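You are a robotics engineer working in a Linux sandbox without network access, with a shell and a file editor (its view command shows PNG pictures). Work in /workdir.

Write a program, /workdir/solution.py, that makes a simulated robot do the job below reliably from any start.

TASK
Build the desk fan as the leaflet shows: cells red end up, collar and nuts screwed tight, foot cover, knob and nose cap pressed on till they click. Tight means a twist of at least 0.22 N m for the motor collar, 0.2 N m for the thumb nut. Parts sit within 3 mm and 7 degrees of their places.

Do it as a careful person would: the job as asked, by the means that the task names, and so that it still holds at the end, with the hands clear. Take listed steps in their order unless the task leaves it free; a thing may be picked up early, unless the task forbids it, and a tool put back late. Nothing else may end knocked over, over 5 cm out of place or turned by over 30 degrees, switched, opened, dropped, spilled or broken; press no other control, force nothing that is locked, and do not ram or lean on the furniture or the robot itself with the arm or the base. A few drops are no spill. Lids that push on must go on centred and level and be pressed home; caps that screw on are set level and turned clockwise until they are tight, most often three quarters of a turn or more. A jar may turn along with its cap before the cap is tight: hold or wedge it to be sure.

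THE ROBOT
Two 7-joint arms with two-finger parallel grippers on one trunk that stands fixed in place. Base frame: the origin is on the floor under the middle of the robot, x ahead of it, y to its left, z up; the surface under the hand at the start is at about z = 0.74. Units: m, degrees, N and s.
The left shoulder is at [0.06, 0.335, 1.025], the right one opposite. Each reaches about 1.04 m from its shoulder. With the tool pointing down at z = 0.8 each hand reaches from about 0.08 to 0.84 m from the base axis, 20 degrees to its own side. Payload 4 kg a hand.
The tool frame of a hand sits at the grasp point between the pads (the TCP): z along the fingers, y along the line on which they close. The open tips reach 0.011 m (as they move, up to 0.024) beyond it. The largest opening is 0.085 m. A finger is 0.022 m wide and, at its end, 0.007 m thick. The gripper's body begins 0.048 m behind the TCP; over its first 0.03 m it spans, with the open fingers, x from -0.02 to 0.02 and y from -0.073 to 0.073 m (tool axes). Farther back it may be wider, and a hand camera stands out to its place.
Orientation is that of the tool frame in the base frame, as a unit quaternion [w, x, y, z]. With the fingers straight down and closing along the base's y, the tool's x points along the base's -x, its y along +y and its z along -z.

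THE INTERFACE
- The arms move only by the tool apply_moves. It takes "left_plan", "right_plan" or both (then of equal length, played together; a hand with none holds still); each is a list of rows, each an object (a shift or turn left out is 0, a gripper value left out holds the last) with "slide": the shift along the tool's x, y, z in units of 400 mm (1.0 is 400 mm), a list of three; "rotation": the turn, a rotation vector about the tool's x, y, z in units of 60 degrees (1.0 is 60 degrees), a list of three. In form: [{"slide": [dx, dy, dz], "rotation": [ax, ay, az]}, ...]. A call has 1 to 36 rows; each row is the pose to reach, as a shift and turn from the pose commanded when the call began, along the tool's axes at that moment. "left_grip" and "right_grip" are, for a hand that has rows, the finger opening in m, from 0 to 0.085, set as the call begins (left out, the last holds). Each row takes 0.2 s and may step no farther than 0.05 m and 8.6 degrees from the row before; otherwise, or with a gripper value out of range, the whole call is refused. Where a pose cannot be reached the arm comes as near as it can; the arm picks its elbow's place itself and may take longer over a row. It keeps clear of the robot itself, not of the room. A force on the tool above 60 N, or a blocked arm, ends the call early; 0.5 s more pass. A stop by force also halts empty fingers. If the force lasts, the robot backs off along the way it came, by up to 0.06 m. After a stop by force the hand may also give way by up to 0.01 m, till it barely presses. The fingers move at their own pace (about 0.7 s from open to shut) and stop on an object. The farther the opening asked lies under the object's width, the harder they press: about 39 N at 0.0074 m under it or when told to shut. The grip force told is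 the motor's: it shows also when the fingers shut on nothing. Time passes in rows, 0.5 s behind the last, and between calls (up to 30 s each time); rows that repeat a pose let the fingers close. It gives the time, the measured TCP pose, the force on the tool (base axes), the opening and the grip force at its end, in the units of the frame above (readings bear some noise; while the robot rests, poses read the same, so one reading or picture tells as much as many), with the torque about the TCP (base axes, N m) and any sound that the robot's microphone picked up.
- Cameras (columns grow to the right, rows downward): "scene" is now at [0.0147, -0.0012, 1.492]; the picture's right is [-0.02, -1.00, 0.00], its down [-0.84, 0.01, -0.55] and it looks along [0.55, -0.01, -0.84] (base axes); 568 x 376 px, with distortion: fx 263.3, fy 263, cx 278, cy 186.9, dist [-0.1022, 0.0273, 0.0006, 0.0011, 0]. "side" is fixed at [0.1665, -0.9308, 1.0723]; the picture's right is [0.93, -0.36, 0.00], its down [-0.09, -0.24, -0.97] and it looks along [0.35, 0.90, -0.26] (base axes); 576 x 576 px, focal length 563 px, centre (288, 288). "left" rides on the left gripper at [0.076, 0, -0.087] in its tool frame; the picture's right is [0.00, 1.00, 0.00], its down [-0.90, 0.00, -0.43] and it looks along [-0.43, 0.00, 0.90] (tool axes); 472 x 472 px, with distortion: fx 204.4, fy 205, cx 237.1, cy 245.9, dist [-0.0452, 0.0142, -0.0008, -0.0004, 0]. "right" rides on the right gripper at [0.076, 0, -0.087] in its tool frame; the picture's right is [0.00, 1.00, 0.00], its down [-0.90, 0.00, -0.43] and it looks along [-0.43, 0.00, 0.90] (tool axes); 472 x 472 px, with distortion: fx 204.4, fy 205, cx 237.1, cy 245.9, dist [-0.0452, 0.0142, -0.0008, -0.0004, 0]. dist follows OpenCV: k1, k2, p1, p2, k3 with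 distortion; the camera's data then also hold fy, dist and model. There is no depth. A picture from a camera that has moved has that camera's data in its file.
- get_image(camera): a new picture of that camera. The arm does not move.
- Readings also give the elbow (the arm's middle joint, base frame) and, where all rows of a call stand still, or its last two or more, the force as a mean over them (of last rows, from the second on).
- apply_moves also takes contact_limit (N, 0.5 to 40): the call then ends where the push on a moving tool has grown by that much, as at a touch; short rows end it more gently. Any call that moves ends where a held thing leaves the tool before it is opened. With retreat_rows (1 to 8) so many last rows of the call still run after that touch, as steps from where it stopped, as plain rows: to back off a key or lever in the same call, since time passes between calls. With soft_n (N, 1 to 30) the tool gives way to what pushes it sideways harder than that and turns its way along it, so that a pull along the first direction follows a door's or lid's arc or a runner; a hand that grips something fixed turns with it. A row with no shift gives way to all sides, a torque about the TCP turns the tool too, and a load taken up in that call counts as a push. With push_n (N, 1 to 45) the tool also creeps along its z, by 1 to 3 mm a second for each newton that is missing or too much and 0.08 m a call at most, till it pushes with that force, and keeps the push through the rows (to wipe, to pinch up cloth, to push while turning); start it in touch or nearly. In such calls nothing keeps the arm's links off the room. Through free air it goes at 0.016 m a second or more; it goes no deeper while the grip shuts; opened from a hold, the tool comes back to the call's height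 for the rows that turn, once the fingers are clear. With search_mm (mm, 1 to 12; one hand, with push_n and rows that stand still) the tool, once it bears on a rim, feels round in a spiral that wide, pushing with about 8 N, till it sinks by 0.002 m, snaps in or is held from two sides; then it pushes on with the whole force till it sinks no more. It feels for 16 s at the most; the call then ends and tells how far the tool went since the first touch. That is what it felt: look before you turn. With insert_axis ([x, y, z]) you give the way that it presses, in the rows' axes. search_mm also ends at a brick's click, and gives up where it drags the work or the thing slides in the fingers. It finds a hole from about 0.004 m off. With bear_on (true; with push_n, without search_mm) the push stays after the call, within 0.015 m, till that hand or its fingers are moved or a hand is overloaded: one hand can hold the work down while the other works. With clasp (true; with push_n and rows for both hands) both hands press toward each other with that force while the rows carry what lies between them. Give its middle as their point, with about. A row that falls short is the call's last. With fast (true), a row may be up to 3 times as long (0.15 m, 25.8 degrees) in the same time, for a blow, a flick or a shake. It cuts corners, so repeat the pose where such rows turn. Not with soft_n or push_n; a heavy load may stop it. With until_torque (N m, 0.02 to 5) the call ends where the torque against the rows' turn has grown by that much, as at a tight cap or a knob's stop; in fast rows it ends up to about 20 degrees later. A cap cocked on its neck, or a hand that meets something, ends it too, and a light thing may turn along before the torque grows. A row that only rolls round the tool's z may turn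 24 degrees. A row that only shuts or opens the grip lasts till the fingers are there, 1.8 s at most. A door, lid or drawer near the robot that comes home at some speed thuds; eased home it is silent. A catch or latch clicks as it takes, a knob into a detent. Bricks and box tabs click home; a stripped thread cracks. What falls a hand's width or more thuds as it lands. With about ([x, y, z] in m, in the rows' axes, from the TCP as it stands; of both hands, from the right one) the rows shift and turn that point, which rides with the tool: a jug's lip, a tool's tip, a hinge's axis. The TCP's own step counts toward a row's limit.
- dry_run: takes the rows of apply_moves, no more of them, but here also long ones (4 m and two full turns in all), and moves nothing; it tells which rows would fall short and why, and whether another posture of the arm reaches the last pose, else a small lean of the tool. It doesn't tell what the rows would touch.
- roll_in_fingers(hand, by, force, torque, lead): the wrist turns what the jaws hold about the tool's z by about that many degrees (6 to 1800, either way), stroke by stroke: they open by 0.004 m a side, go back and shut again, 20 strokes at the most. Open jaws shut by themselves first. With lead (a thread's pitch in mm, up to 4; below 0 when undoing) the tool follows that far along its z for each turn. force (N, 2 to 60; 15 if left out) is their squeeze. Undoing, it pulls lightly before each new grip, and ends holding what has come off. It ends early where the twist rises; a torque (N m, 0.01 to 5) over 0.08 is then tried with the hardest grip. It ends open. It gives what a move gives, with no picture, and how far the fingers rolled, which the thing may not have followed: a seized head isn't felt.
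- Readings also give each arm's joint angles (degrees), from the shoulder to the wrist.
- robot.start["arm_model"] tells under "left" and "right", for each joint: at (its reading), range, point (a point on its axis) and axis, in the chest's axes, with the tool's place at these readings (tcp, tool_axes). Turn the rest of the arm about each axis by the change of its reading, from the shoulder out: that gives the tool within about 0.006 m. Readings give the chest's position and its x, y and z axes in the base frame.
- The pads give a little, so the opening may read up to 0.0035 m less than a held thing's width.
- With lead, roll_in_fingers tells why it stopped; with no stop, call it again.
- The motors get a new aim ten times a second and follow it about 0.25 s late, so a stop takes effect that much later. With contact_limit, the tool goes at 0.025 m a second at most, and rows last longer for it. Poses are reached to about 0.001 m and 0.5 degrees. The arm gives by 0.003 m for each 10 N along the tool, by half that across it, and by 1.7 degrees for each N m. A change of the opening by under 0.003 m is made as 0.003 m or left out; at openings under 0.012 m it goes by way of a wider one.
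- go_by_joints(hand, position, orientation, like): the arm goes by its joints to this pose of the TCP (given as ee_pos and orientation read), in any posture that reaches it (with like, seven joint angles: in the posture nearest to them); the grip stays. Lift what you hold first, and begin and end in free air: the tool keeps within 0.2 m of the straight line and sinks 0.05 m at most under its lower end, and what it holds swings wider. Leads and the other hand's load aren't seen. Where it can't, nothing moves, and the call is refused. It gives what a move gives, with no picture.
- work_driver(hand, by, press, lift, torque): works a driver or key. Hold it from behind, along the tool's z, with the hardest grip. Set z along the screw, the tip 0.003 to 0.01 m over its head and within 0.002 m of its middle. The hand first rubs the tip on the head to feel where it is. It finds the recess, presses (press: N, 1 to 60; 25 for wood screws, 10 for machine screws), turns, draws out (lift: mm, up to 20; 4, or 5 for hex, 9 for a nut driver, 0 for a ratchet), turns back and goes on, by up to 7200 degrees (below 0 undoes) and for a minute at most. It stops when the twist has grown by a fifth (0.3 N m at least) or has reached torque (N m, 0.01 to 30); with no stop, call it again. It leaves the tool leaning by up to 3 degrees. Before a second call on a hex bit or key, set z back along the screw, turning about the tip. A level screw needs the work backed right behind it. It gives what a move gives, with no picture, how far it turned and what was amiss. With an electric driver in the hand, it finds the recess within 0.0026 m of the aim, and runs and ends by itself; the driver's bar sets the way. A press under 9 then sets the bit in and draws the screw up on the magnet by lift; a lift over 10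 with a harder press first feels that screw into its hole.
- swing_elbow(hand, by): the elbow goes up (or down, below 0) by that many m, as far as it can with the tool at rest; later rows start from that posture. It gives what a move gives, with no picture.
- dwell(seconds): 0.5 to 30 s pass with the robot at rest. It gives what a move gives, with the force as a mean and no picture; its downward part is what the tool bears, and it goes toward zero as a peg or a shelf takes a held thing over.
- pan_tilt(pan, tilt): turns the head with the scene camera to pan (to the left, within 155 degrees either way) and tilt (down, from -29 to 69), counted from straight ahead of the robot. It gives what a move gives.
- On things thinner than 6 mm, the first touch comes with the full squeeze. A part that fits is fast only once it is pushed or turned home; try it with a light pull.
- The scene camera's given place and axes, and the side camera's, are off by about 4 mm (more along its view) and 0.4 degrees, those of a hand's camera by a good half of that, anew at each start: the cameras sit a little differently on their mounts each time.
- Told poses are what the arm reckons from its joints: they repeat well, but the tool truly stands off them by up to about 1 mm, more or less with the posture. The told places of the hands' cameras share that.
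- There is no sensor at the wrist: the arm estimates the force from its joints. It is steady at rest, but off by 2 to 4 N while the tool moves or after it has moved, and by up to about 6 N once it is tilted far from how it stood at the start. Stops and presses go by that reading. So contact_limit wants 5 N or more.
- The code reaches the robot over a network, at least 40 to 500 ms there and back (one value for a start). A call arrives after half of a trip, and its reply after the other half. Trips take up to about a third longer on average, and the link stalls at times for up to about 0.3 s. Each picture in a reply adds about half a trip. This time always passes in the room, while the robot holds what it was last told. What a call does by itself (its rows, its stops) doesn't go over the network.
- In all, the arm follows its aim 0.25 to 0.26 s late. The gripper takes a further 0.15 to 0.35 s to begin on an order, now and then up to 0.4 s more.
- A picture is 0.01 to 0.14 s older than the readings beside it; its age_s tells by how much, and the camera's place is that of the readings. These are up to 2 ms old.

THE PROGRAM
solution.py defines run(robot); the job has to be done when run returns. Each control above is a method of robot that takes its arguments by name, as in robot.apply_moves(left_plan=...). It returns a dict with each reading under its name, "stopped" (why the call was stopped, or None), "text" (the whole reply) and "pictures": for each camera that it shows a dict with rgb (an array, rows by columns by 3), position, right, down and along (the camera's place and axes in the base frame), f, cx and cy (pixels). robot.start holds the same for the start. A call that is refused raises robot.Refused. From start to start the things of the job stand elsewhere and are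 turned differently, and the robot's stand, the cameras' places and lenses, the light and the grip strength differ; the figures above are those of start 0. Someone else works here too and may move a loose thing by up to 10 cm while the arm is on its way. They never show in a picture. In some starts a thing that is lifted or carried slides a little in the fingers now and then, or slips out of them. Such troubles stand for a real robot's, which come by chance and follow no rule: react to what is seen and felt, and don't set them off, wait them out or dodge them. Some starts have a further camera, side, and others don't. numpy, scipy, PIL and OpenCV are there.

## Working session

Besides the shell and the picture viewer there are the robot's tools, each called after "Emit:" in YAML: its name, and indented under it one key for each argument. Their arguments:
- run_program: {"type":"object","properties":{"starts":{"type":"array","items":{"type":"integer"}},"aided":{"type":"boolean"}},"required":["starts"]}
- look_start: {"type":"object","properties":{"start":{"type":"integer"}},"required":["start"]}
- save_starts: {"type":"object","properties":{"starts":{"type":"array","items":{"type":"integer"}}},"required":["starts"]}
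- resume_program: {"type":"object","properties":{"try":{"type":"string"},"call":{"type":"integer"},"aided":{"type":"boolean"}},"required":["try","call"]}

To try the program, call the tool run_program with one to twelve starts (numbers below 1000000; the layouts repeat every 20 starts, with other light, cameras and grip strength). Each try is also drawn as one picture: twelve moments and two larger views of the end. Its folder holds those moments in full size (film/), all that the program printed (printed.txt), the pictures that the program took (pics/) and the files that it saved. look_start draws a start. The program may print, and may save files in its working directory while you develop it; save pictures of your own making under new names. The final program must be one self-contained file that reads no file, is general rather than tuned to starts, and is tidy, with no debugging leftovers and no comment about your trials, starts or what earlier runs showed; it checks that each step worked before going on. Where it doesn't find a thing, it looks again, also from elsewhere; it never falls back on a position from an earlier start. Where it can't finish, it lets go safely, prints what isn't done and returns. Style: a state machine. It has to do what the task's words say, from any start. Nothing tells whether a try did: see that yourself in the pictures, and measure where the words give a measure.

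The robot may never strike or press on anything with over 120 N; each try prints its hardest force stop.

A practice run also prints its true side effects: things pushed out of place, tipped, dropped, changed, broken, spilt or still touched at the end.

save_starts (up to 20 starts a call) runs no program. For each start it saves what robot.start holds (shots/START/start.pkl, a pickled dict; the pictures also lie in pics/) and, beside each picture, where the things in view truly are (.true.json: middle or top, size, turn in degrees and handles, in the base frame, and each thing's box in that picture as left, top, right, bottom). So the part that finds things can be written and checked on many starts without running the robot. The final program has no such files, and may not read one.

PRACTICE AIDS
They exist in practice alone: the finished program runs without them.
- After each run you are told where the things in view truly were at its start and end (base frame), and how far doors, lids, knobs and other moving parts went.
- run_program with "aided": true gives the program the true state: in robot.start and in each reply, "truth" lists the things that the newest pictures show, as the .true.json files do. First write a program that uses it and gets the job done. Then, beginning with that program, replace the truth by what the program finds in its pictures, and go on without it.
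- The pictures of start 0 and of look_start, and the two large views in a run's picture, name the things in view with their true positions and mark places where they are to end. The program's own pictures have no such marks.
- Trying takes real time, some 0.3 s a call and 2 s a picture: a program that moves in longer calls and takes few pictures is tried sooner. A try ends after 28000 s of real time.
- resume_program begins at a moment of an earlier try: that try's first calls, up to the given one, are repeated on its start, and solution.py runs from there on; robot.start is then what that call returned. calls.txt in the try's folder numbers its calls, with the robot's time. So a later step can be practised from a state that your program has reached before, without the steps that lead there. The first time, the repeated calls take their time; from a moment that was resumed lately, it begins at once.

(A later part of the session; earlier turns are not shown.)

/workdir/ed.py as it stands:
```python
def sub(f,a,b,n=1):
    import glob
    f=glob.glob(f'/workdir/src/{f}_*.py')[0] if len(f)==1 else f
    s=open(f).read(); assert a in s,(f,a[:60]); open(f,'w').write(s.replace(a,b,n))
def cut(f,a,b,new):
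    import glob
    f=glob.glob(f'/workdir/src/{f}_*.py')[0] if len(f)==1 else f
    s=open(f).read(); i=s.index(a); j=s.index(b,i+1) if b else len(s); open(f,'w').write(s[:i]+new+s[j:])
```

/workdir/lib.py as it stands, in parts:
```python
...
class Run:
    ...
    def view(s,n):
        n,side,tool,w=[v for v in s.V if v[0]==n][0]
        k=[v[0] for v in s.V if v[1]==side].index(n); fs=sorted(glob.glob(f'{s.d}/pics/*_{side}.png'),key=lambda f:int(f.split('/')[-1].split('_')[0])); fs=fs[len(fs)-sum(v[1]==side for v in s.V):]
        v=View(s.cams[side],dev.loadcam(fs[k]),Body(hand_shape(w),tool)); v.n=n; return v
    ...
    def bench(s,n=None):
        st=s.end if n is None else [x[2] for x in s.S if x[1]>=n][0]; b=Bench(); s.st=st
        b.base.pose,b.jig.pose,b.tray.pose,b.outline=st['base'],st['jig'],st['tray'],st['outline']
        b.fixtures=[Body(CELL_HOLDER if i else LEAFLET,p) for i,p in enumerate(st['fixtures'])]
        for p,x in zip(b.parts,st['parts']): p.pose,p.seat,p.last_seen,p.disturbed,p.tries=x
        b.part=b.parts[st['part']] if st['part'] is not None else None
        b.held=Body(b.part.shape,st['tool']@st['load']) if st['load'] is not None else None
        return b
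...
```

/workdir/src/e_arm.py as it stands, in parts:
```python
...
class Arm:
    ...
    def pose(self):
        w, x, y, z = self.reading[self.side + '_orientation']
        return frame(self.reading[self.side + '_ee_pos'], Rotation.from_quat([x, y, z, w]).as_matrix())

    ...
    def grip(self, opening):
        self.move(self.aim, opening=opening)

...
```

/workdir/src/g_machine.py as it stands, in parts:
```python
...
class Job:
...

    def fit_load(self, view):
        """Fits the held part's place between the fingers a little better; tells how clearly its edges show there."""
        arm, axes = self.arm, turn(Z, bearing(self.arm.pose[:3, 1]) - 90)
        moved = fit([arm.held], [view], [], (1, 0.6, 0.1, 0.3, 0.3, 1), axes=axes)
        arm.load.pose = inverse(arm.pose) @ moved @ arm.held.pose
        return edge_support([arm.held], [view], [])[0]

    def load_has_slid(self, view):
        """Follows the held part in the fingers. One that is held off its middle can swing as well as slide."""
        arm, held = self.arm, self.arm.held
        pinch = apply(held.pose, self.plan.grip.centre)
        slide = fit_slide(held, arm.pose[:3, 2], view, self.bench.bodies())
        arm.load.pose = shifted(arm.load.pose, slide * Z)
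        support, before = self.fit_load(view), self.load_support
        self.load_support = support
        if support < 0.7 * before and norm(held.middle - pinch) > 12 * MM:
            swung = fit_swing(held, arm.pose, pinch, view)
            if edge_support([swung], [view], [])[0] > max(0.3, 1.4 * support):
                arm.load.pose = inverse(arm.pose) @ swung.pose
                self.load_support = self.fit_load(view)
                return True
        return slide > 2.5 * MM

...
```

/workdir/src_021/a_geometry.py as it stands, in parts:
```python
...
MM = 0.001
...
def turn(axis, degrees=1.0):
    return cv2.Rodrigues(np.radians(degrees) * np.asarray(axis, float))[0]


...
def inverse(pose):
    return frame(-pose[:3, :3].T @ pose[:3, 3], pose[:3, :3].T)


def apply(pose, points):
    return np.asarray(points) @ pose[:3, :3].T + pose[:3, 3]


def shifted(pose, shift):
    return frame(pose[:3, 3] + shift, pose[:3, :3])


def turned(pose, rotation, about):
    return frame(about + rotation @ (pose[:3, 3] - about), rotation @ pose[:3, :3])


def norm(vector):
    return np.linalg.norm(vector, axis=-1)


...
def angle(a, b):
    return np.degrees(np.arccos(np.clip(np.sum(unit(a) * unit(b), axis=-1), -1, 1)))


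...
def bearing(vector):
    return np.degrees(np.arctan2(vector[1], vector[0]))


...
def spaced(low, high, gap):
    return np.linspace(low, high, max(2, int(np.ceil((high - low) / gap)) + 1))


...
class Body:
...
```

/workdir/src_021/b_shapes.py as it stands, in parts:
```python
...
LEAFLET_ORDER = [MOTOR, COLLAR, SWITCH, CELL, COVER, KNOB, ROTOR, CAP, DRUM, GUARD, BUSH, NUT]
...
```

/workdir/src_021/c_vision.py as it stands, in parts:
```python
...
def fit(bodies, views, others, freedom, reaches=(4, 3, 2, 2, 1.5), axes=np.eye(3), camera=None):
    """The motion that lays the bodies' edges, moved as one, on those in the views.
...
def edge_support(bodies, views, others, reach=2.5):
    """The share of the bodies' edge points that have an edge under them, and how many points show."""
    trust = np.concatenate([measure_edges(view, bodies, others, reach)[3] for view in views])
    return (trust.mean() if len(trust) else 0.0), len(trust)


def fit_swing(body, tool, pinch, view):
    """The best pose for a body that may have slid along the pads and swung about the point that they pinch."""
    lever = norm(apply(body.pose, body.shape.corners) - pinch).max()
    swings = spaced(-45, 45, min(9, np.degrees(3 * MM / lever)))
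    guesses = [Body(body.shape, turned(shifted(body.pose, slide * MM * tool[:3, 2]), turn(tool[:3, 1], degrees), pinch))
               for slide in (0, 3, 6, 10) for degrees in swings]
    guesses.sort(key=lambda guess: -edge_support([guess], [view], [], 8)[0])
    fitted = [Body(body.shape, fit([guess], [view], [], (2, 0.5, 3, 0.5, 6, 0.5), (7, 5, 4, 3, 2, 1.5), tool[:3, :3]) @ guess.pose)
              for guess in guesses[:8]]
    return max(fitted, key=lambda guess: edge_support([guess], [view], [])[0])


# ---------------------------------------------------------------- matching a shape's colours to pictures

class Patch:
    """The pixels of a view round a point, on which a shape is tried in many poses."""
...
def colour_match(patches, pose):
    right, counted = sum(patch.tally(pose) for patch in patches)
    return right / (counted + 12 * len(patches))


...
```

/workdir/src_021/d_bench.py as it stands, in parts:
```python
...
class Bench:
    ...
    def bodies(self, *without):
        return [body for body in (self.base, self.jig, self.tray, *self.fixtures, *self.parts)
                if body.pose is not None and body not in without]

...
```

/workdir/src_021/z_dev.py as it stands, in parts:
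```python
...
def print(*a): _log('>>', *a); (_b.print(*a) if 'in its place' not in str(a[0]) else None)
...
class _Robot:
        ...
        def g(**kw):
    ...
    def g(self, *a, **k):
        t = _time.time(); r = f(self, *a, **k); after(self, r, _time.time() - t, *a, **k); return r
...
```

```bash
cd /workdir && cat src/z_dev.py mk.sh ed.py lib.py
```

```text
# ================= DEV =================
import time as _time, pickle as _pickle, traceback as _tb, builtins as _b
np.set_printoptions(suppress=True, linewidth=200, precision=2)
_T0 = _time.time(); _RESUME = None; _LOG = None; _J = None
def _log(*a):
    global _LOG
    if _LOG is None: _LOG = open('log.txt', 'w')
    _b.print(*a, file=_LOG, flush=True)
def print(*a): _log('>>', *a); (_b.print(*a) if 'in its place' not in str(a[0]) else None)
def _pp(T): return 'None' if T is None else f'{(T[:3,3]*1e3).round(1)} t{angle(T[:3,2],Z):.1f} y{bearing(T[:3,0]):.0f}'
_NAMES = {'motor':'desk fan motor','cell':'blue cell','rotor':'white fan rotor','drum':'fan drum','bush':'orange bush'}
class _Robot:
    def __init__(s, r): s._r = r; s.start = r.start; s.Refused = r.Refused; s.n = 0; s.truth = r.start.get('truth') or []; s.t = 0
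    def __getattr__(s, name):
        f = getattr(s._r, name)
        def g(**kw):
            s.n += 1; r = f(**kw); s.t = r.get('time_s', s.t)
            if name == 'get_image': s.truth = r.get('truth') or []
            h = 'left' if 'left_plan' in kw else 'right'
            opts = {k: (round(v, 4) if isinstance(v, float) else v) for k, v in kw.items() if not k.endswith('plan') and k != 'insert_axis'}
            if name == 'apply_moves' and opts.get('contact_limit') in (25, 40) and not r['stopped']: _PUSH.append(f"{r[h + '_ee_pos'][2]*1e3:.1f}/{r[h + '_contact_force'][2]:.0f}{r.get('heard') or ''}")
            elif name == 'apply_moves' and (r['stopped'] or r.get('heard') or 'out of reach' in r['text'] or set(opts) - {h + '_grip', 'until_torque'}):
                _log(f'      #{s.n}', len(kw[h + '_plan']), opts, (np.array(r[h + '_ee_pos']) * 1e3).round(1), 'w', r[h + '_grip_width'], 'F', r[h + '_contact_force'], 'T', r[h + '_torque'], r.get('heard') or '', (r['stopped'] or '').replace(' (right hand)','').replace(' (left hand)','').split(';')[0][11:130], *[x for x in r['text'].split('\n') if ('search_mm' in opts and 'since' in x) or 'out of reach' in x])
            return r
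        return g
def _truth(kind, point):
    c = [t for t in _J.robot.truth if t['name'] == _NAMES.get(kind.name, kind.name)]
    if not c: return ''
    t = min(c, key=lambda t: norm(np.array(t['centre']) - point))
    return f"TRUTH d={((point - t['centre'])*1e3).round(1)} tilt {t['tilt']} yaw {t['yaw']} z {t['foot_top_z']}"
def _s(x): return f'{_pp(x.pose)} c{x.colour:.2f} e{x.edges:.2f} n{x.count} h{x.hole} m{x.merit:.2f}'
def _wrap(cls, name, after):
    f = getattr(cls, name)
    def g(self, *a, **k):
        t = _time.time(); r = f(self, *a, **k); after(self, r, _time.time() - t, *a, **k); return r
    g.__name__ = name; setattr(cls, name, g)
def _dump(tag, obj):
    with open(f'{tag}_{_J.robot.n}.pkl', 'wb') as f: _pickle.dump(obj, f)
def _benchstate(b):
    return dict(base=b.base.pose, jig=b.jig.pose, tray=b.tray.pose, fixtures=[x.pose for x in b.fixtures], outline=b.outline, parts=[(p.pose, p.seat, p.last_seen, p.disturbed, p.tries) for p in b.parts],
                cams={a.side: (a.camera.mount_error, a.camera.table_tone) for a in _J.arms}, views=_VIEWS, part=b.parts.index(_J.part) if _J.part else None,
                load=_J.arm.load.pose if _J.arm.load else None, tool=_J.arm.pose, side=_J.arm.side)
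_VIEWS = []; _STATES = []
_wrap(Arm, 'view', lambda s, r, t: _VIEWS.append((_J.robot.n, s.side, s.pose, s.width)))
_wrap(Bench, 'search', lambda s, r, t, p, v, *a, **k: _log(f'   search {p.kind.name} {t:.1f}s:', ' | '.join(_s(x) for x in r[:5])))
_wrap(Bench, 'locate', lambda s, r, t, p, v: _log(f'   locate {p.kind.name}', r and _s(s.sighting(p, p.pose, v)), r and _truth(p.kind, p.middle)))
_wrap(Bench, 'still_there', lambda s, r, t, p, v, e: _log('   still', r, _s(s.sighting(p, p.pose, [v])), _truth(p.kind, p.middle)))
_wrap(Bench, 'fit_base', lambda s, r, t, v, *a, **k: _log('   base', (s.base.pose[:3, 3] * 1e3).round(1), round(bearing(s.base.pose[:3, 0]), 2), np.round(edge_support(s.assembly(), v, [s.jig, *a]), 2)))
_wrap(Bench, 'fit_mount', lambda s, r, t, c, v: _log(f'   mount {t:.1f}s', (s.base.pose[:3, 3] * 1e3).round(1), round(bearing(s.base.pose[:3, 0]), 2), np.round(edge_support([s.base], v, [s.jig]), 2), (c.mount_error[:3, 3] * 1e3).round(1), turn_of(c.mount_error[:3, :3]), c.table_tone))
def _load(s, r, t, v, *a): _log('   load', (apply(s.arm.load.pose, s.plan.grip.centre) * 1e3).round(1), turn_of((s.arm.load.pose @ s.plan.hold)[:3, :3]).round(1), 'w', s.arm.width, np.round(edge_support([s.arm.held], [v], []), 2), _truth(s.part.kind, s.arm.held.middle))
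_wrap(Job, 'fit_load', _load)
_wrap(Job, 'load_has_slid', lambda s, r, t, v: (r or t > 0.5) and (_log(f'   slid? {r} {t:.1f}s'), _load(s, r, t, v)))
_wrap(Job, 'twist', lambda s, r, t, a: _log(f'   twist {r:.2f} gap {s.gap()*1e3:.1f}'))
_wrap(Arm, 'push', lambda s, r, t, f: _log(f'   push {f}: clicks {s.clicks}', _PUSH[:], _PUSH.clear() or ''))
_PUSH = []
def _plan(s, r, t):
    p = s.plan
    if r.__name__ in ('look', 'choose'): return _log(f'   plan {t:.1f}s none')
    a = p.arm
    _log(f'   plan {t:.1f}s {a.side} seat {p.seat} cost {p.cost:.1f} w{p.grip.width*1e3:.0f} tip {(apply(p.hold, fingertip(p.grip.width)*Z)*1e3).round(1)}', *[f'| lean {angle((x.pose@p.hold)[:3,2],-Z):.0f} tw {a.twist(x.pose@p.hold):.0f} op {x.opening*1e3:.0f} fall {x.fall*1e3:.1f} c {x.cost:.1f} {_pp(x.pose)}' for x in (p.start, p.goal)])
_wrap(Job, 'make_plan', _plan); _wrap(Job, 'new_goal', _plan)
def _check(s, r, t):
    p = s.part; x = max((s.bench.sighting(p, raised(p.pose, h * MM), s.views, LEANING) for h in (0, 3, 6)), key=lambda x: x.merit)
    _log('   check', r.__name__, _s(x), 'off', ((apply(x.pose, p.shape.middle) - p.middle) * 1e3).round(1), _truth(p.kind, p.middle))
_wrap(Job, 'check', _check)
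def _state(name):
    f = getattr(Job, name)
    def g(self):
        _log(f'{name.upper()} {self.part.kind.name if self.part else ""} #{self.robot.n} t={self.robot.t:.0f} r={_time.time()-_T0:.0f}', f'gap {self.gap()*1e3:.1f}' if self.arm.load and name in ('release', 'press', 'screw', 'back_off') else '')
        if self.bench.outline is not None: _STATES.append((name, self.robot.n, {**_benchstate(self.bench), 'views': len(_VIEWS)}))
        if name in ('look', 'dropped') and self.bench.outline is not None: _pickle.dump((_VIEWS, _STATES, _benchstate(self.bench)), open('states.pkl', 'wb'))
        return f(self)
    g.__name__ = name; setattr(Job, name, g)
for _n in 'survey look search make_plan pick carry put_down dropped back_off insert press press_with_tips new_goal screw release check'.split(): _state(_n)
def run(robot):
    global _J
    t = _time.time(); rb = _Robot(robot)
    if _RESUME: rb.start = {**robot.start, 'pictures': {s: {**p, 'rgb': np.zeros((472, 472, 3), np.uint8)} for s, p in _RESUME['pics'].items()}}; rb.n = _RESUME['n']
    _J = job = Job(rb)
    if _RESUME:
        st, b = _RESUME['st'], job.bench
        b.base.pose, b.jig.pose, b.tray.pose, b.outline = st['base'], st['jig'], st['tray'], st['outline']
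        b.fixtures = [Body(CELL_HOLDER if i else LEAFLET, p) for i, p in enumerate(st['fixtures'])]
        for p, x in zip(b.parts, st['parts']): p.pose, p.seat, p.last_seen, p.disturbed, p.tries = x; p.tries = 0
        for a in job.arms: a.camera.mount_error, a.camera.table_tone = st['cams'][a.side]
        job.arm = job.arms[st['side'] == 'right']; job.part = b.parts[st['part']]; job.survey = job.look
        for p in b.parts:
            if p.seat is not None: p.pose = p.pose @ frame((0, 0, b.seat(p.kind, p.seat)[2, 3] - p.pose[2, 3]))
    try:
        try: job.work()
        except GiveUp as reason: print('Giving up:', reason)
        job.finish()
    except Exception: print(_tb.format_exc()[-900:])
    _pickle.dump((_VIEWS, _STATES, _benchstate(job.bench)), open('states.pkl', 'wb')); print(f'real {_time.time()-t:.0f}s')
cd /workdir; cat src/[a-g]_*.py src/z_dev.py $@ > solution.py; python -c "import solution" && wc -l solution.py
def sub(f,a,b,n=1):
    import glob
    f=glob.glob(f'/workdir/src/{f}_*.py')[0] if len(f)==1 else f
    s=open(f).read(); assert a in s,(f,a[:60]); open(f,'w').write(s.replace(a,b,n))
def cut(f,a,b,new):
    import glob
    f=glob.glob(f'/workdir/src/{f}_*.py')[0] if len(f)==1 else f
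    s=open(f).read(); i=s.index(a); j=s.index(b,i+1) if b else len(s); open(f,'w').write(s[:i]+new+s[j:])
import glob,json,time,sys,pickle
exec(''.join(open(f).read() for f in sorted(glob.glob('/workdir/src/[a-g]_*.py'))))
import dev
np.set_printoptions(suppress=True,linewidth=170,precision=2)
def mkview(cam,f,w=0.085):
    p=dev.loadcam(f); v=View(cam,p)
    Rm=np.array([[0,1,0],[-0.902,0,-0.4317],[-0.4317,0,0.902]]).T
    v.fingers=Body(hand_shape(w),v.told@inverse(frame(CAMERA,Rm))); return v
def draw(v,bodies,k=1,others=None,col=(255,0,255),im=None):
    im=cv2.resize(v.rgb.astype(np.uint8),None,fx=k,fy=k,interpolation=cv2.INTER_CUBIC) if im is None else im
    for b in bodies:
        if b.pose is None: continue
        eye=apply(inverse(b.pose),v.eye); L=[]
        for s in b.shape.solids:
            e=s.edges
            if not any(x.edges for x in b.shape.solids): s.edges='tb'
            L+=s.outline(eye); s.edges=e
            
        P=apply(b.pose,np.vstack(L)[:,:3]); P=P[v.shows(P,[x for x in (others or bodies) if x.pose is not None])]
        for u in (v.project(P)+.5)*k-.5: im[int(round(u[1])),int(round(u[0]))]=col
    return im
def pp(T): return f'{(T[:3,3]*1e3).round(1)} t{angle(T[:3,2],Z):.0f} y{bearing(T[:3,0]):.0f}'
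class Run:
    def __init__(s,name):
        s.d=glob.glob(f'/workdir/runs/{name}*')[0] if not name.count('_') else f'/workdir/runs/{name}'
        s.V,s.S,s.end=pickle.load(open(s.d+'/states.pkl','rb')); s.cams={}
        for side in ('left','right'):
            c=Camera(dev.loadcam(glob.glob(f'{s.d}/pics/*_{side}.png')[0])); c.mount_error,c.table_tone=s.end['cams'][side]; s.cams[side]=c
    def view(s,n):
        n,side,tool,w=[v for v in s.V if v[0]==n][0]
        k=[v[0] for v in s.V if v[1]==side].index(n); fs=sorted(glob.glob(f'{s.d}/pics/*_{side}.png'),key=lambda f:int(f.split('/')[-1].split('_')[0])); fs=fs[len(fs)-sum(v[1]==side for v in s.V):]
        v=View(s.cams[side],dev.loadcam(fs[k]),Body(hand_shape(w),tool)); v.n=n; return v
    def views(s,lo,hi): return [s.view(v[0]) for v in s.V if lo<=v[0]<=hi]
    def bench(s,n=None):
        st=s.end if n is None else [x[2] for x in s.S if x[1]>=n][0]; b=Bench(); s.st=st
        b.base.pose,b.jig.pose,b.tray.pose,b.outline=st['base'],st['jig'],st['tray'],st['outline']
        b.fixtures=[Body(CELL_HOLDER if i else LEAFLET,p) for i,p in enumerate(st['fixtures'])]
        for p,x in zip(b.parts,st['parts']): p.pose,p.seat,p.last_seen,p.disturbed,p.tries=x
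        b.part=b.parts[st['part']] if st['part'] is not None else None
        b.held=Body(b.part.shape,st['tool']@st['load']) if st['load'] is not None else None
        return b
def ss(x): return f'{pp(x.pose)} c{x.colour:.2f} e{x.edges:.2f} n{x.count} h{x.hole} m{x.merit:.2f}'
def crop(v,bodies,at,r,size=300,others=None,raw=False):
    u=v.project(at)[0]; h=r*204/norm(at-v.eye); k=max(1,round(size/2/h)); im=draw(v,[] if raw else bodies,k,others)
    im=cv2.getRectSubPix(im,(int(2*h*k),)*2,tuple((u+.5)*k-.5)); im=cv2.resize(im,(size,size),interpolation=cv2.INTER_LINEAR); cv2.putText(im,str(getattr(v,'n','')),(3,15),0,0.5,(255,255,0),1); return im
class FakeRobot:
    def __init__(s,run):
        s.start={'pictures':{k:dev.loadcam(glob.glob(f'{run.d}/pics/*_{k}.png')[0]) for k in('left','right')}}
        for k in('left','right'): s.start[k+'_orientation']=[0,0,1,0]; s.start[k+'_ee_pos']=[.4,0,1]; s.start[k+'_grip_width']=.085
    class Refused(Exception): pass
```

```bash
cd /workdir && ls && cat t7.py t8.py && ls /tmp/*.pkl /tmp/*.py 2>/dev/null
```

```text
cs.py
dev.py
e1.py
e2.py
e3.py
e4.py
e5.py
e6.py
e7.py
e8.py
ed.py
g1.py
g2.py
g3.py
g4.py
geo.py
lg.py
lib.py
mk.sh
ov.py
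p1.py
p2.py
pics
res.py
runs
shots
show.py
solution.py
src
src_021
start0
t1.py
t2.py
t3.py
t4.py
t5.py
t6.py
t7.py
t8.py
v
xarm.py
xlib.py
# dataset of in-hand views with truth
exec(open('lib.py').read())
import re
D=[]
for d in sorted(glob.glob('runs/0[12]*/states.pkl')):
    name=d.split('/')[1]
    if name<'017' or name in('018_start1','020_start0'): continue
    try: r=Run(name)
    except Exception as e: print(name,e); continue
    L=open(f'runs/{name}/log.txt').read().split('\n'); loads={}; st=None
    for l in L:
        m=re.match(r'([A-Z_]+) (.*?) #(\d+)',l)
        if m: st=(m.group(1).lower(),int(m.group(3)))
        if l.startswith('   load') and 'TRUTH' in l:
            loads[st]=(np.array([float(x) for x in re.search(r'd=\[(.*?)\]',l).group(1).split()])*1e-3,float(re.search(r'tilt (\S+)',l).group(1)),float(re.search(r'yaw (\S+)',l).group(1)))
    for i,(nm,n,s) in enumerate(r.S[:-1]):
        if nm not in('pick','carry') or (nm,n) not in loads or n>650: continue
        nx=r.S[i+1]
        if nx[2]['load'] is None: continue
        vs=[v for v in r.V if n<v[0]<=nx[1]]
        if not vs: continue
        vn,side,tool,w=vs[-1]; kind=Bench().parts[s['part']].kind
        mid=apply(tool@nx[2]['load'],kind.shape.middle); dd,tilt,yaw=loads[nm,n]
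        prior=nx[2]['load'] if nm=='pick' else s['load']
        D.append(dict(run=name,state=nm,n=n,vn=vn,kind=kind.name,prior=prior,post=nx[2]['load'],tool=tool,truth=mid-dd,tilt=tilt,yaw=yaw))
pickle.dump(D,open('/tmp/inhand.pkl','wb')); print(len(D))
exec(open('lib.py').read())
D=[d for d in pickle.load(open('/tmp/inhand.pkl','rb')) if d['kind']=='drum' and d['state']=='pick']
for d in D:
    r=Run(d['run']); v=r.view(d['vn']); held=Body(DRUM.shape,d['tool']@d['prior'])
    g=min(DRUM.grips,key=lambda g:norm(apply(d['prior'],g.centre))); pinch=apply(held.pose,g.centre)
    axes=turn(Z,bearing(d['tool'][:3,1])-90); out=[]
    for a in (0,-2,2,-4,4,-6,6):
        b=Body(held.shape,turned(held.pose,turn(Z,a),pinch))
        b.pose=fit([b],[v],[],(2,0.8,0.1,0.3,0.3,2),axes=axes)@b.pose
        out.append((edge_support([b],[v],[])[0],a,(b.middle-d['truth'])*1e3,wrap(4*(bearing(b.pose[:3,0])-d['yaw']))/4))
    best=max(out,key=lambda o:o[0])
    print(d['run'],'old %.2f'%edge_support([held],[v],[])[0],((held.middle-d['truth'])*1e3).round(1),'new %.2f'%best[0],best[1],best[2].round(1),'%.1f'%best[3],' '.join('%.2f'%o[0] for o in out))
/tmp/a.py
/tmp/diag.py
/tmp/e.py
/tmp/inhand.pkl
/tmp/x.py
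```

```bash
cd /workdir && cat > /tmp/e.py <<'EOF'
exec(open('/workdir/ed.py').read())
cut('g',"    def fit_load(self, view):","    def load_has_slid",'''    def fit_load(self, view):
        """Fits the held part's place between the fingers a little better; tells how clearly its edges show there.

        A part that is pinched far off its axis may have turned about the pads.
        """
        arm, held = self.arm, self.arm.held
        pinch, axes = apply(held.pose, self.plan.grip.centre), turn(Z, bearing(arm.pose[:3, 1]) - 90)
        yaws, freedom = [0], (1, 0.6, 0.1, 0.3, 0.3, 1)
        if norm((held.middle - pinch)[:2]) > 0.06:
            yaws, freedom = range(-6, 7, 2), (2, 0.8, 0.1, 0.3, 0.3, 2)
        guesses = [Body(held.shape, turned(held.pose, turn(Z, yaw), pinch)) for yaw in yaws]
        support, best = best_fit(guesses, view, freedom, axes=axes)
        arm.load.pose = inverse(arm.pose) @ best.pose
        return support

''')
cut('c',"def fit_swing(body, tool, pinch, view):","# ---------------------------------------------------------------- matching",'''def best_fit(guesses, view, freedom, **options):
    """Fits each of the bodies to the view; gives the best edge support, and the body that has it."""
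    fitted = [Body(guess.shape, fit([guess], [view], [], freedom, **options) @ guess.pose) for guess in guesses]
    return max(((edge_support([body], [view], [])[0], body) for body in fitted), key=lambda pair: pair[0])


def fit_swing(body, tool, pinch, view):
    """The best fit of a body that may have slid along the pads and swung about the point that they pinch."""
    lever = norm(apply(body.pose, body.shape.corners) - pinch).max()
    swings = spaced(-45, 45, min(9, np.degrees(3 * MM / lever)))
    guesses = [Body(body.shape, turned(shifted(body.pose, slide * MM * tool[:3, 2]), turn(tool[:3, 1], degrees), pinch))
               for slide in (0, 3, 6, 10, 14, 18) for degrees in swings]
    guesses.sort(key=lambda guess: -edge_support([guess], [view], [], 8)[0])
    return best_fit(guesses[:10], view, (2, 0.5, 3, 0.5, 6, 0.5), reaches=(7, 5, 4, 3, 2, 1.5), axes=tool[:3, :3])


''')
sub('g','''            swung = fit_swing(held, arm.pose, pinch, view)
            if edge_support([swung], [view], [])[0] > max(0.3, 1.4 * support):
''','''            better, swung = fit_swing(held, arm.pose, pinch, view)
            if better > max(0.3, 1.4 * support):
''')
EOF
python /tmp/e.py; cat > t9.py <<'EOF'
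exec(open('lib.py').read())
import collections
D=pickle.load(open('/tmp/inhand.pkl','rb'))
K={k.name:k for k in LEAFLET_ORDER}
rows=collections.defaultdict(list)
for d in D:
    if d['state']!='carry': continue
    k=K[d['kind']]; e=d['tool'][:3,:3].T@(d['truth']-apply(d['tool']@d['prior'],k.shape.middle))*1e3
    p=d['tool'][:3,:3].T@(d['truth']-apply(d['tool']@d['post'],k.shape.middle))*1e3
    if norm(e)>2.5 or norm(p)>2.5: print(d['run'],d['vn'],k.name,'truth-prior',e.round(1),'truth-post',p.round(1),'tilt',d['tilt'],'lean %.0f'%angle(d['tool'][:3,2],-Z))
print(sum(d['state']=='carry' for d in D))
EOF
python t9.py
```

```text
017_start1 197 foot cover truth-prior [ -7.7  -0.7 -15.2] truth-post [-2.4 -0.2 -6.1] tilt 179.0 lean 37
017_start1 223 foot cover truth-prior [ 0.5 -0.8 -9.7] truth-post [ 0.7 -1.7 -1.8] tilt 179.0 lean 0
017_start1 225 foot cover truth-prior [ 0.1 -1.6 -2.2] truth-post [ 0.  -1.5 -2.2] tilt 180.0 lean 0
017_start10 299 drum truth-prior [ 6.4  0.  -0.7] truth-post [ 6.3  0.3 -0.7] tilt 1.0 lean 8
017_start10 427 thumb nut truth-prior [-224.7  164.7  106.3] truth-post [-225.1  164.4  106.3] tilt 0.0 lean 0
017_start10 483 thumb nut truth-prior [-304.4  184.2   61.8] truth-post [-303.8  184.1   61.8] tilt 0.0 lean 8
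017_start10 623 thumb nut truth-prior [116.1  30.3  27.2] truth-post [116.7  30.3  27.2] tilt 0.0 lean 0
017_start2 151 cell truth-prior [-0.5  0.5  3.3] truth-post [-0.4  0.4 -1.8] tilt 0.0 lean 8
017_start2 424 thumb nut truth-prior [-219.1   94.3  105.5] truth-post [-218.9   94.2  105.4] tilt 0.0 lean 0
017_start2 480 thumb nut truth-prior [-289.    87.5  106.4] truth-post [-289.    87.5  106.4] tilt 0.0 lean 0
017_start2 612 thumb nut truth-prior [103.   60.5  24. ] truth-post [103.2  60.7  24. ] tilt 0.0 lean 0
017_start3 479 thumb nut truth-prior [-231.8  160.4  103.3] truth-post [-232.1  160.5  103.3] tilt 0.0 lean 1
017_start3 505 thumb nut truth-prior [-350.5  100.1   15.6] truth-post [-350.4  100.    15.6] tilt 0.0 lean 15
017_start3 625 thumb nut truth-prior [-263.5   71.2  107.9] truth-post [-263.2   71.2  107.9] tilt 0.0 lean 0
017_start7 520 thumb nut truth-prior [-109.1  204.5  108.7] truth-post [-108.8  204.5  108.7] tilt 0.0 lean 0
017_start7 588 thumb nut truth-prior [-228.2  172.4  105.2] truth-post [-227.7  172.2  105.2] tilt 0.0 lean 0
017_start7 647 thumb nut truth-prior [-173.7  105.5  105.6] truth-post [-173.2  105.4  105.6] tilt 0.0 lean 0
021_start1 181 foot cover truth-prior [2.  0.2 0.1] truth-post [ 1.1  0.9 -2.9] tilt 90.0 lean 45
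021_start1 184 foot cover truth-prior [ 1.1 -0.2 -3.6] truth-post [ 0.7 -0.8 -3.2] tilt 90.0 lean 45
021_start1 304 drum truth-prior [-1.5 -2.6 -1.2] truth-post [-1.4 -2.3 -1.2] tilt 1.0 lean 1
021_start1 509 thumb nut truth-prior [-104.3  -59.7   25.2] truth-post [-104.2  -59.5   25.2] tilt 0.0 lean 0
021_start11 189 foot cover truth-prior [ 1.7  0.  -2. ] truth-post [ 0.4  0.6 -2.3] tilt 90.0 lean 53
021_start11 439 thumb nut truth-prior [-183.9  146.9  106.6] truth-post [-183.8  147.1  106.6] tilt 0.0 lean 1
021_start11 498 thumb nut truth-prior [-305.5   88.3  -10.1] truth-post [-305.7   88.5  -10.2] tilt 0.0 lean 22
021_start12 214 foot cover truth-prior [ 1.7 -0.4 -0.1] truth-post [2.5 0.  0.5] tilt 3.0 lean 37
021_start12 323 drum truth-prior [-2.7 -1.7 -1.4] truth-post [-2.6 -1.5 -1.4] tilt 0.0 lean 1
021_start12 346 front guard truth-prior [ 0.7  0.7 -2.3] truth-post [ 1.9  0.2 -2.2] tilt 0.0 lean 0
021_start12 510 thumb nut truth-prior [-101.6  -57.4   25.5] truth-post [-101.3  -57.5   25.5] tilt 0.0 lean 0
021_start12 569 thumb nut truth-prior [ -84.1 -146.8   25.7] truth-post [ -83.4 -147.1   25.7] tilt 0.0 lean 0
021_start12 629 thumb nut truth-prior [  31.6 -114.8   27.9] truth-post [  31.8 -115.1   27.8] tilt 0.0 lean 1
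021_start13 194 foot cover truth-prior [-0.5  0.8 -2. ] truth-post [-0.1  1.5 -2.2] tilt 91.0 lean 45
021_start13 267 rotor truth-prior [ 1.6  2.3 -1. ] truth-post [ 1.4  2.6 -1.1] tilt 0.0 lean 14
021_start13 323 drum truth-prior [ 2.8 -1.  -0.8] truth-post [ 2.3 -1.4 -0.9] tilt 1.0 lean 8
021_start13 346 front guard truth-prior [-0.2  2.9 -0.3] truth-post [ 0.5  2.5 -0.1] tilt 1.0 lean 15
021_start13 452 thumb nut truth-prior [-148.5  198.7  108.7] truth-post [-148.3  198.8  108.7] tilt 0.0 lean 1
021_start13 511 thumb nut truth-prior [-265.7  166.7  107.2] truth-post [-264.7  166.5  107.2] tilt 0.0 lean 0
021_start13 579 thumb nut truth-prior [-233.2   53.7  108.8] truth-post [-232.7   53.3  108.8] tilt 0.0 lean 0
021_start14 134 cell truth-prior [-0.8  1.3 17.5] truth-post [-0.1  0.8  8.5] tilt 7.0 lean 0
021_start14 136 cell truth-prior [-0.4  0.6  8.5] truth-post [-0.1  0.5  8.5] tilt 6.0 lean 1
021_start14 147 cell truth-prior [ 0.6 -0.5  7.8] truth-post [-0.3 -0.1 -2.2] tilt 6.0 lean 1
021_start14 149 cell truth-prior [-0.7 -0.1 -2.6] truth-post [-0.8  0.2 -2.6] tilt 5.0 lean 1
021_start14 257 foot cover truth-prior [2.2 0.1 3.5] truth-post [ 0.2  0.5 -0.6] tilt 2.0 lean 37
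021_start14 372 drum truth-prior [ 2.4  0.5 -0.4] truth-post [ 1.4 -0.  -0.5] tilt 0.0 lean 8
021_start15 70 motor collar truth-prior [ 1.  -0.5 -6.2] truth-post [ 0.9 -0.3 -6.2] tilt 1.0 lean 8
021_start15 368 drum truth-prior [ 5.6 -0.6 -1. ] truth-post [ 5.4 -0.6 -0.9] tilt 1.0 lean 7
021_start15 531 thumb nut truth-prior [-209.1  208.3  107.5] truth-post [-209.   208.3  107.5] tilt 0.0 lean 0
021_start16 180 foot cover truth-prior [ 1.4  0.8 -1.1] truth-post [ 1.7  1.6 -1.1] tilt 90.0 lean 15
021_start16 319 drum truth-prior [ 6.4  1.2 -0.3] truth-post [ 6.6  1.5 -0.3] tilt 1.0 lean 14
021_start16 330 drum truth-prior [ 7.6  1.9 -0.1] truth-post [ 7.1  1.7 -0.2] tilt 1.0 lean 13
021_start16 353 front guard truth-prior [ 2.2 -0.3 -1.3] truth-post [ 1.7 -0.1 -1.6] tilt 0.0 lean 30
021_start16 465 thumb nut truth-prior [-155.   202.1  106. ] truth-post [-154.9  202.2  106. ] tilt 0.0 lean 0
021_start4 309 drum truth-prior [-3.3 -0.7 -0.2] truth-post [-3.6 -0.3 -0.3] tilt 1.0 lean 1
021_start4 435 thumb nut truth-prior [-206.2  147.   107.2] truth-post [-206.3  146.6  107.2] tilt 0.0 lean 0
021_start6 207 foot cover truth-prior [ 0.2  1.7 -1.9] truth-post [-12.5   1.4 -12.2] tilt 90.0 lean 60
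021_start6 209 foot cover truth-prior [-12.9   1.  -12.4] truth-post [-13.4   0.9 -12.8] tilt 90.0 lean 42
021_start6 244 foot cover truth-prior [ 1.3  0.5 -0.7] truth-post [-0.7 -1.  -2.4] tilt 90.0 lean 45
021_start6 369 drum truth-prior [ 3.1  0.2 -0.8] truth-post [ 1.6 -0.1 -1. ] tilt 1.0 lean 8
021_start6 389 front guard truth-prior [ 1.5 -0.9 -2.4] truth-post [ 1.8 -0.3 -2.2] tilt 0.0 lean 16
021_start6 495 thumb nut truth-prior [-178.9  171.4  106.8] truth-post [-178.8  171.4  106.8] tilt 0.0 lean 0
021_start8 354 drum truth-prior [ 3.4  0.6 -0.9] truth-post [ 2.8  1.1 -0.9] tilt 1.0 lean 0
021_start8 480 thumb nut truth-prior [-205.7  196.9  106.7] truth-post [-205.6  197.1  106.7] tilt 0.0 lean 1
021_start8 619 thumb nut truth-prior [-308.3  138.5  107. ] truth-post [-307.8  138.6  107. ] tilt 0.0 lean 0
328
```

```bash
cd /workdir && cat > t9.py <<'EOF'
exec(open('lib.py').read())
import collections
D=[d for d in pickle.load(open('/tmp/inhand.pkl','rb')) if d['state']=='carry']
K={k.name:k for k in LEAFLET_ORDER}
R={}; out=[]
part=int(sys.argv[1])
for d in D[part::2]:
    if d['run'] not in R: R={d['run']:Run(d['run'])}
    r=R[d['run']]; k=K[d['kind']]; b=r.bench(d['n']); v=r.view(d['vn']); held=Body(k.shape,d['tool']@d['prior'])
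    e=d['tool'][:3,:3].T@(d['truth']-held.middle)*1e3
    if norm(e)>40: e=np.zeros(3)
    patches=[Patch(v,k.shape,held.middle+0.006*d['tool'][:3,2],1.3*k.shape.radius+0.014,b.bodies())]
    sl=np.arange(-8,21)
    G=[Body(k.shape,shifted(held.pose,s*MM*d['tool'][:3,2])) for s in sl]
    c=np.array([colour_match(patches,g.pose) for g in G]); ed=np.array([edge_support([g],[v],[],4)[0] for g in G])
    out.append((d['run'],d['vn'],k.name,e,c,ed))
pickle.dump(out,open(f'/tmp/sl{part}.pkl','wb'))
EOF
(OMP_NUM_THREADS=1 python t9.py 0 & OMP_NUM_THREADS=1 python t9.py 1; wait); python - <<'EOF'
import pickle,numpy as np
np.set_printoptions(suppress=True,linewidth=170,precision=2)
O=pickle.load(open('/tmp/sl0.pkl','rb'))+pickle.load(open('/tmp/sl1.pkl','rb'))
sl=np.arange(-8,21)
for run,vn,k,e,c,ed in sorted(O,key=lambda o:o[2]):
    m=c*ed; i=m.argmax(); near=m[7:10].max()
    if abs(sl[i]-e[2])>2.5 or abs(e[2])>2.5: print(run,vn,k,'true %.1f'%e[2],'best',sl[i],'m %.2f near %.2f ratio %.2f'%(m[i],near,m[i]/near),'c %.2f/%.2f'%(c[i],c[8]))
EOF
```

```text
021_start4 374 bush true -0.6 best -8 m 0.00 near 0.00 ratio nan c 0.00/0.00
021_start4 415 bush true -0.3 best -8 m 0.00 near 0.00 ratio nan c 0.00/0.00
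021_start4 353 bush true -0.7 best -8 m 0.00 near 0.00 ratio nan c 0.00/0.00
021_start4 394 bush true 0.1 best -8 m 0.00 near 0.00 ratio nan c 0.00/0.00
017_start2 151 cell true 3.3 best 5 m 0.43 near 0.32 ratio 1.38 c 0.77/0.60
021_start14 134 cell true 17.5 best 19 m 0.35 near 0.15 ratio 2.34 c 0.73/0.43
021_start14 147 cell true 7.8 best 12 m 0.34 near 0.21 ratio 1.64 c 0.66/0.49
021_start4 158 cell true -0.8 best -8 m 0.00 near 0.00 ratio nan c 0.00/0.00
021_start14 136 cell true 8.5 best 14 m 0.41 near 0.27 ratio 1.50 c 0.80/0.61
021_start14 149 cell true -2.6 best 0 m 0.37 near 0.37 ratio 1.00 c 0.66/0.66
021_start4 136 cell true -0.9 best -8 m 0.00 near 0.00 ratio nan c 0.00/0.00
017_start1 197 foot cover true -15.2 best -7 m 0.17 near 0.06 ratio 2.78 c 0.82/0.80
017_start10 171 foot cover true 0.7 best 4 m 0.40 near 0.24 ratio 1.63 c 0.87/0.87
017_start7 209 foot cover true 0.2 best -8 m 0.39 near 0.28 ratio 1.36 c 0.79/0.86
021_start1 181 foot cover true 0.1 best 4 m 0.41 near 0.29 ratio 1.39 c 0.82/0.82
021_start1 199 foot cover true -1.6 best 1 m 0.64 near 0.64 ratio 1.00 c 0.85/0.86
021_start11 204 foot cover true -1.5 best 1 m 0.51 near 0.51 ratio 1.00 c 0.91/0.91
021_start12 214 foot cover true -0.1 best -5 m 0.56 near 0.38 ratio 1.47 c 0.91/0.90
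021_start16 212 foot cover true -0.1 best 4 m 0.34 near 0.29 ratio 1.18 c 0.87/0.90
021_start6 207 foot cover true -1.9 best -6 m 0.36 near 0.22 ratio 1.61 c 0.84/0.86
021_start6 244 foot cover true -0.7 best 4 m 0.25 near 0.12 ratio 2.01 c 0.63/0.61
017_start1 176 foot cover true 0.2 best -3 m 0.37 near 0.37 ratio 1.00 c 0.77/0.77
017_start1 223 foot cover true -9.7 best -8 m 0.28 near 0.16 ratio 1.78 c 0.56/0.52
017_start2 189 foot cover true -0.9 best 3 m 0.34 near 0.24 ratio 1.42 c 0.86/0.89
017_start7 188 foot cover true -0.1 best -3 m 0.41 near 0.25 ratio 1.63 c 0.77/0.77
021_start1 184 foot cover true -3.6 best -2 m 0.51 near 0.50 ratio 1.03 c 0.81/0.81
021_start11 189 foot cover true -2.0 best 2 m 0.41 near 0.35 ratio 1.15 c 0.82/0.82
021_start13 192 foot cover true -0.8 best 3 m 0.24 near 0.11 ratio 2.10 c 0.54/0.53
021_start14 257 foot cover true 3.5 best 4 m 0.41 near 0.20 ratio 2.04 c 0.88/0.83
021_start15 255 foot cover true -0.6 best -8 m 0.31 near 0.26 ratio 1.19 c 0.78/0.84
021_start6 209 foot cover true -12.4 best 1 m 0.57 near 0.57 ratio 1.00 c 0.75/0.76
021_start8 207 foot cover true -0.6 best 2 m 0.34 near 0.30 ratio 1.13 c 0.74/0.75
021_start14 423 front guard true -0.0 best -8 m 0.31 near 0.22 ratio 1.40 c 0.62/0.61
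021_start4 51 motor true -0.1 best -8 m 0.00 near 0.00 ratio nan c 0.00/0.00
017_start10 50 motor true -0.4 best -3 m 0.29 near 0.28 ratio 1.04 c 0.52/0.53
021_start14 50 motor true -0.7 best 2 m 0.32 near 0.32 ratio 1.01 c 0.55/0.55
021_start9 50 motor true -0.3 best -4 m 0.26 near 0.25 ratio 1.05 c 0.53/0.51
021_start15 70 motor collar true -6.2 best -5 m 0.42 near 0.17 ratio 2.43 c 0.77/0.65
021_start4 72 motor collar true -0.4 best -8 m 0.00 near 0.00 ratio nan c 0.00/0.00
021_start4 279 nose cap true 1.0 best -8 m 0.00 near 0.00 ratio nan c 0.00/0.00
021_start4 227 speed knob true -1.5 best -8 m 0.00 near 0.00 ratio nan c 0.00/0.00
021_start1 224 speed knob true -1.7 best 1 m 0.50 near 0.50 ratio 1.00 c 0.85/0.88
021_start1 114 speed switch true -1.3 best 2 m 0.36 near 0.36 ratio 1.01 c 0.68/0.68
021_start4 116 speed switch true -0.5 best -8 m 0.00 near 0.00 ratio nan c 0.00/0.00
021_start9 590 speed switch true -0.2 best -3 m 0.34 near 0.32 ratio 1.05 c 0.68/0.64
021_start4 435 thumb nut true 0.0 best 19 m 0.21 near 0.08 ratio 2.59 c 0.58/0.43<stdin>:7: RuntimeWarning: invalid value encountered in scalar divide
```

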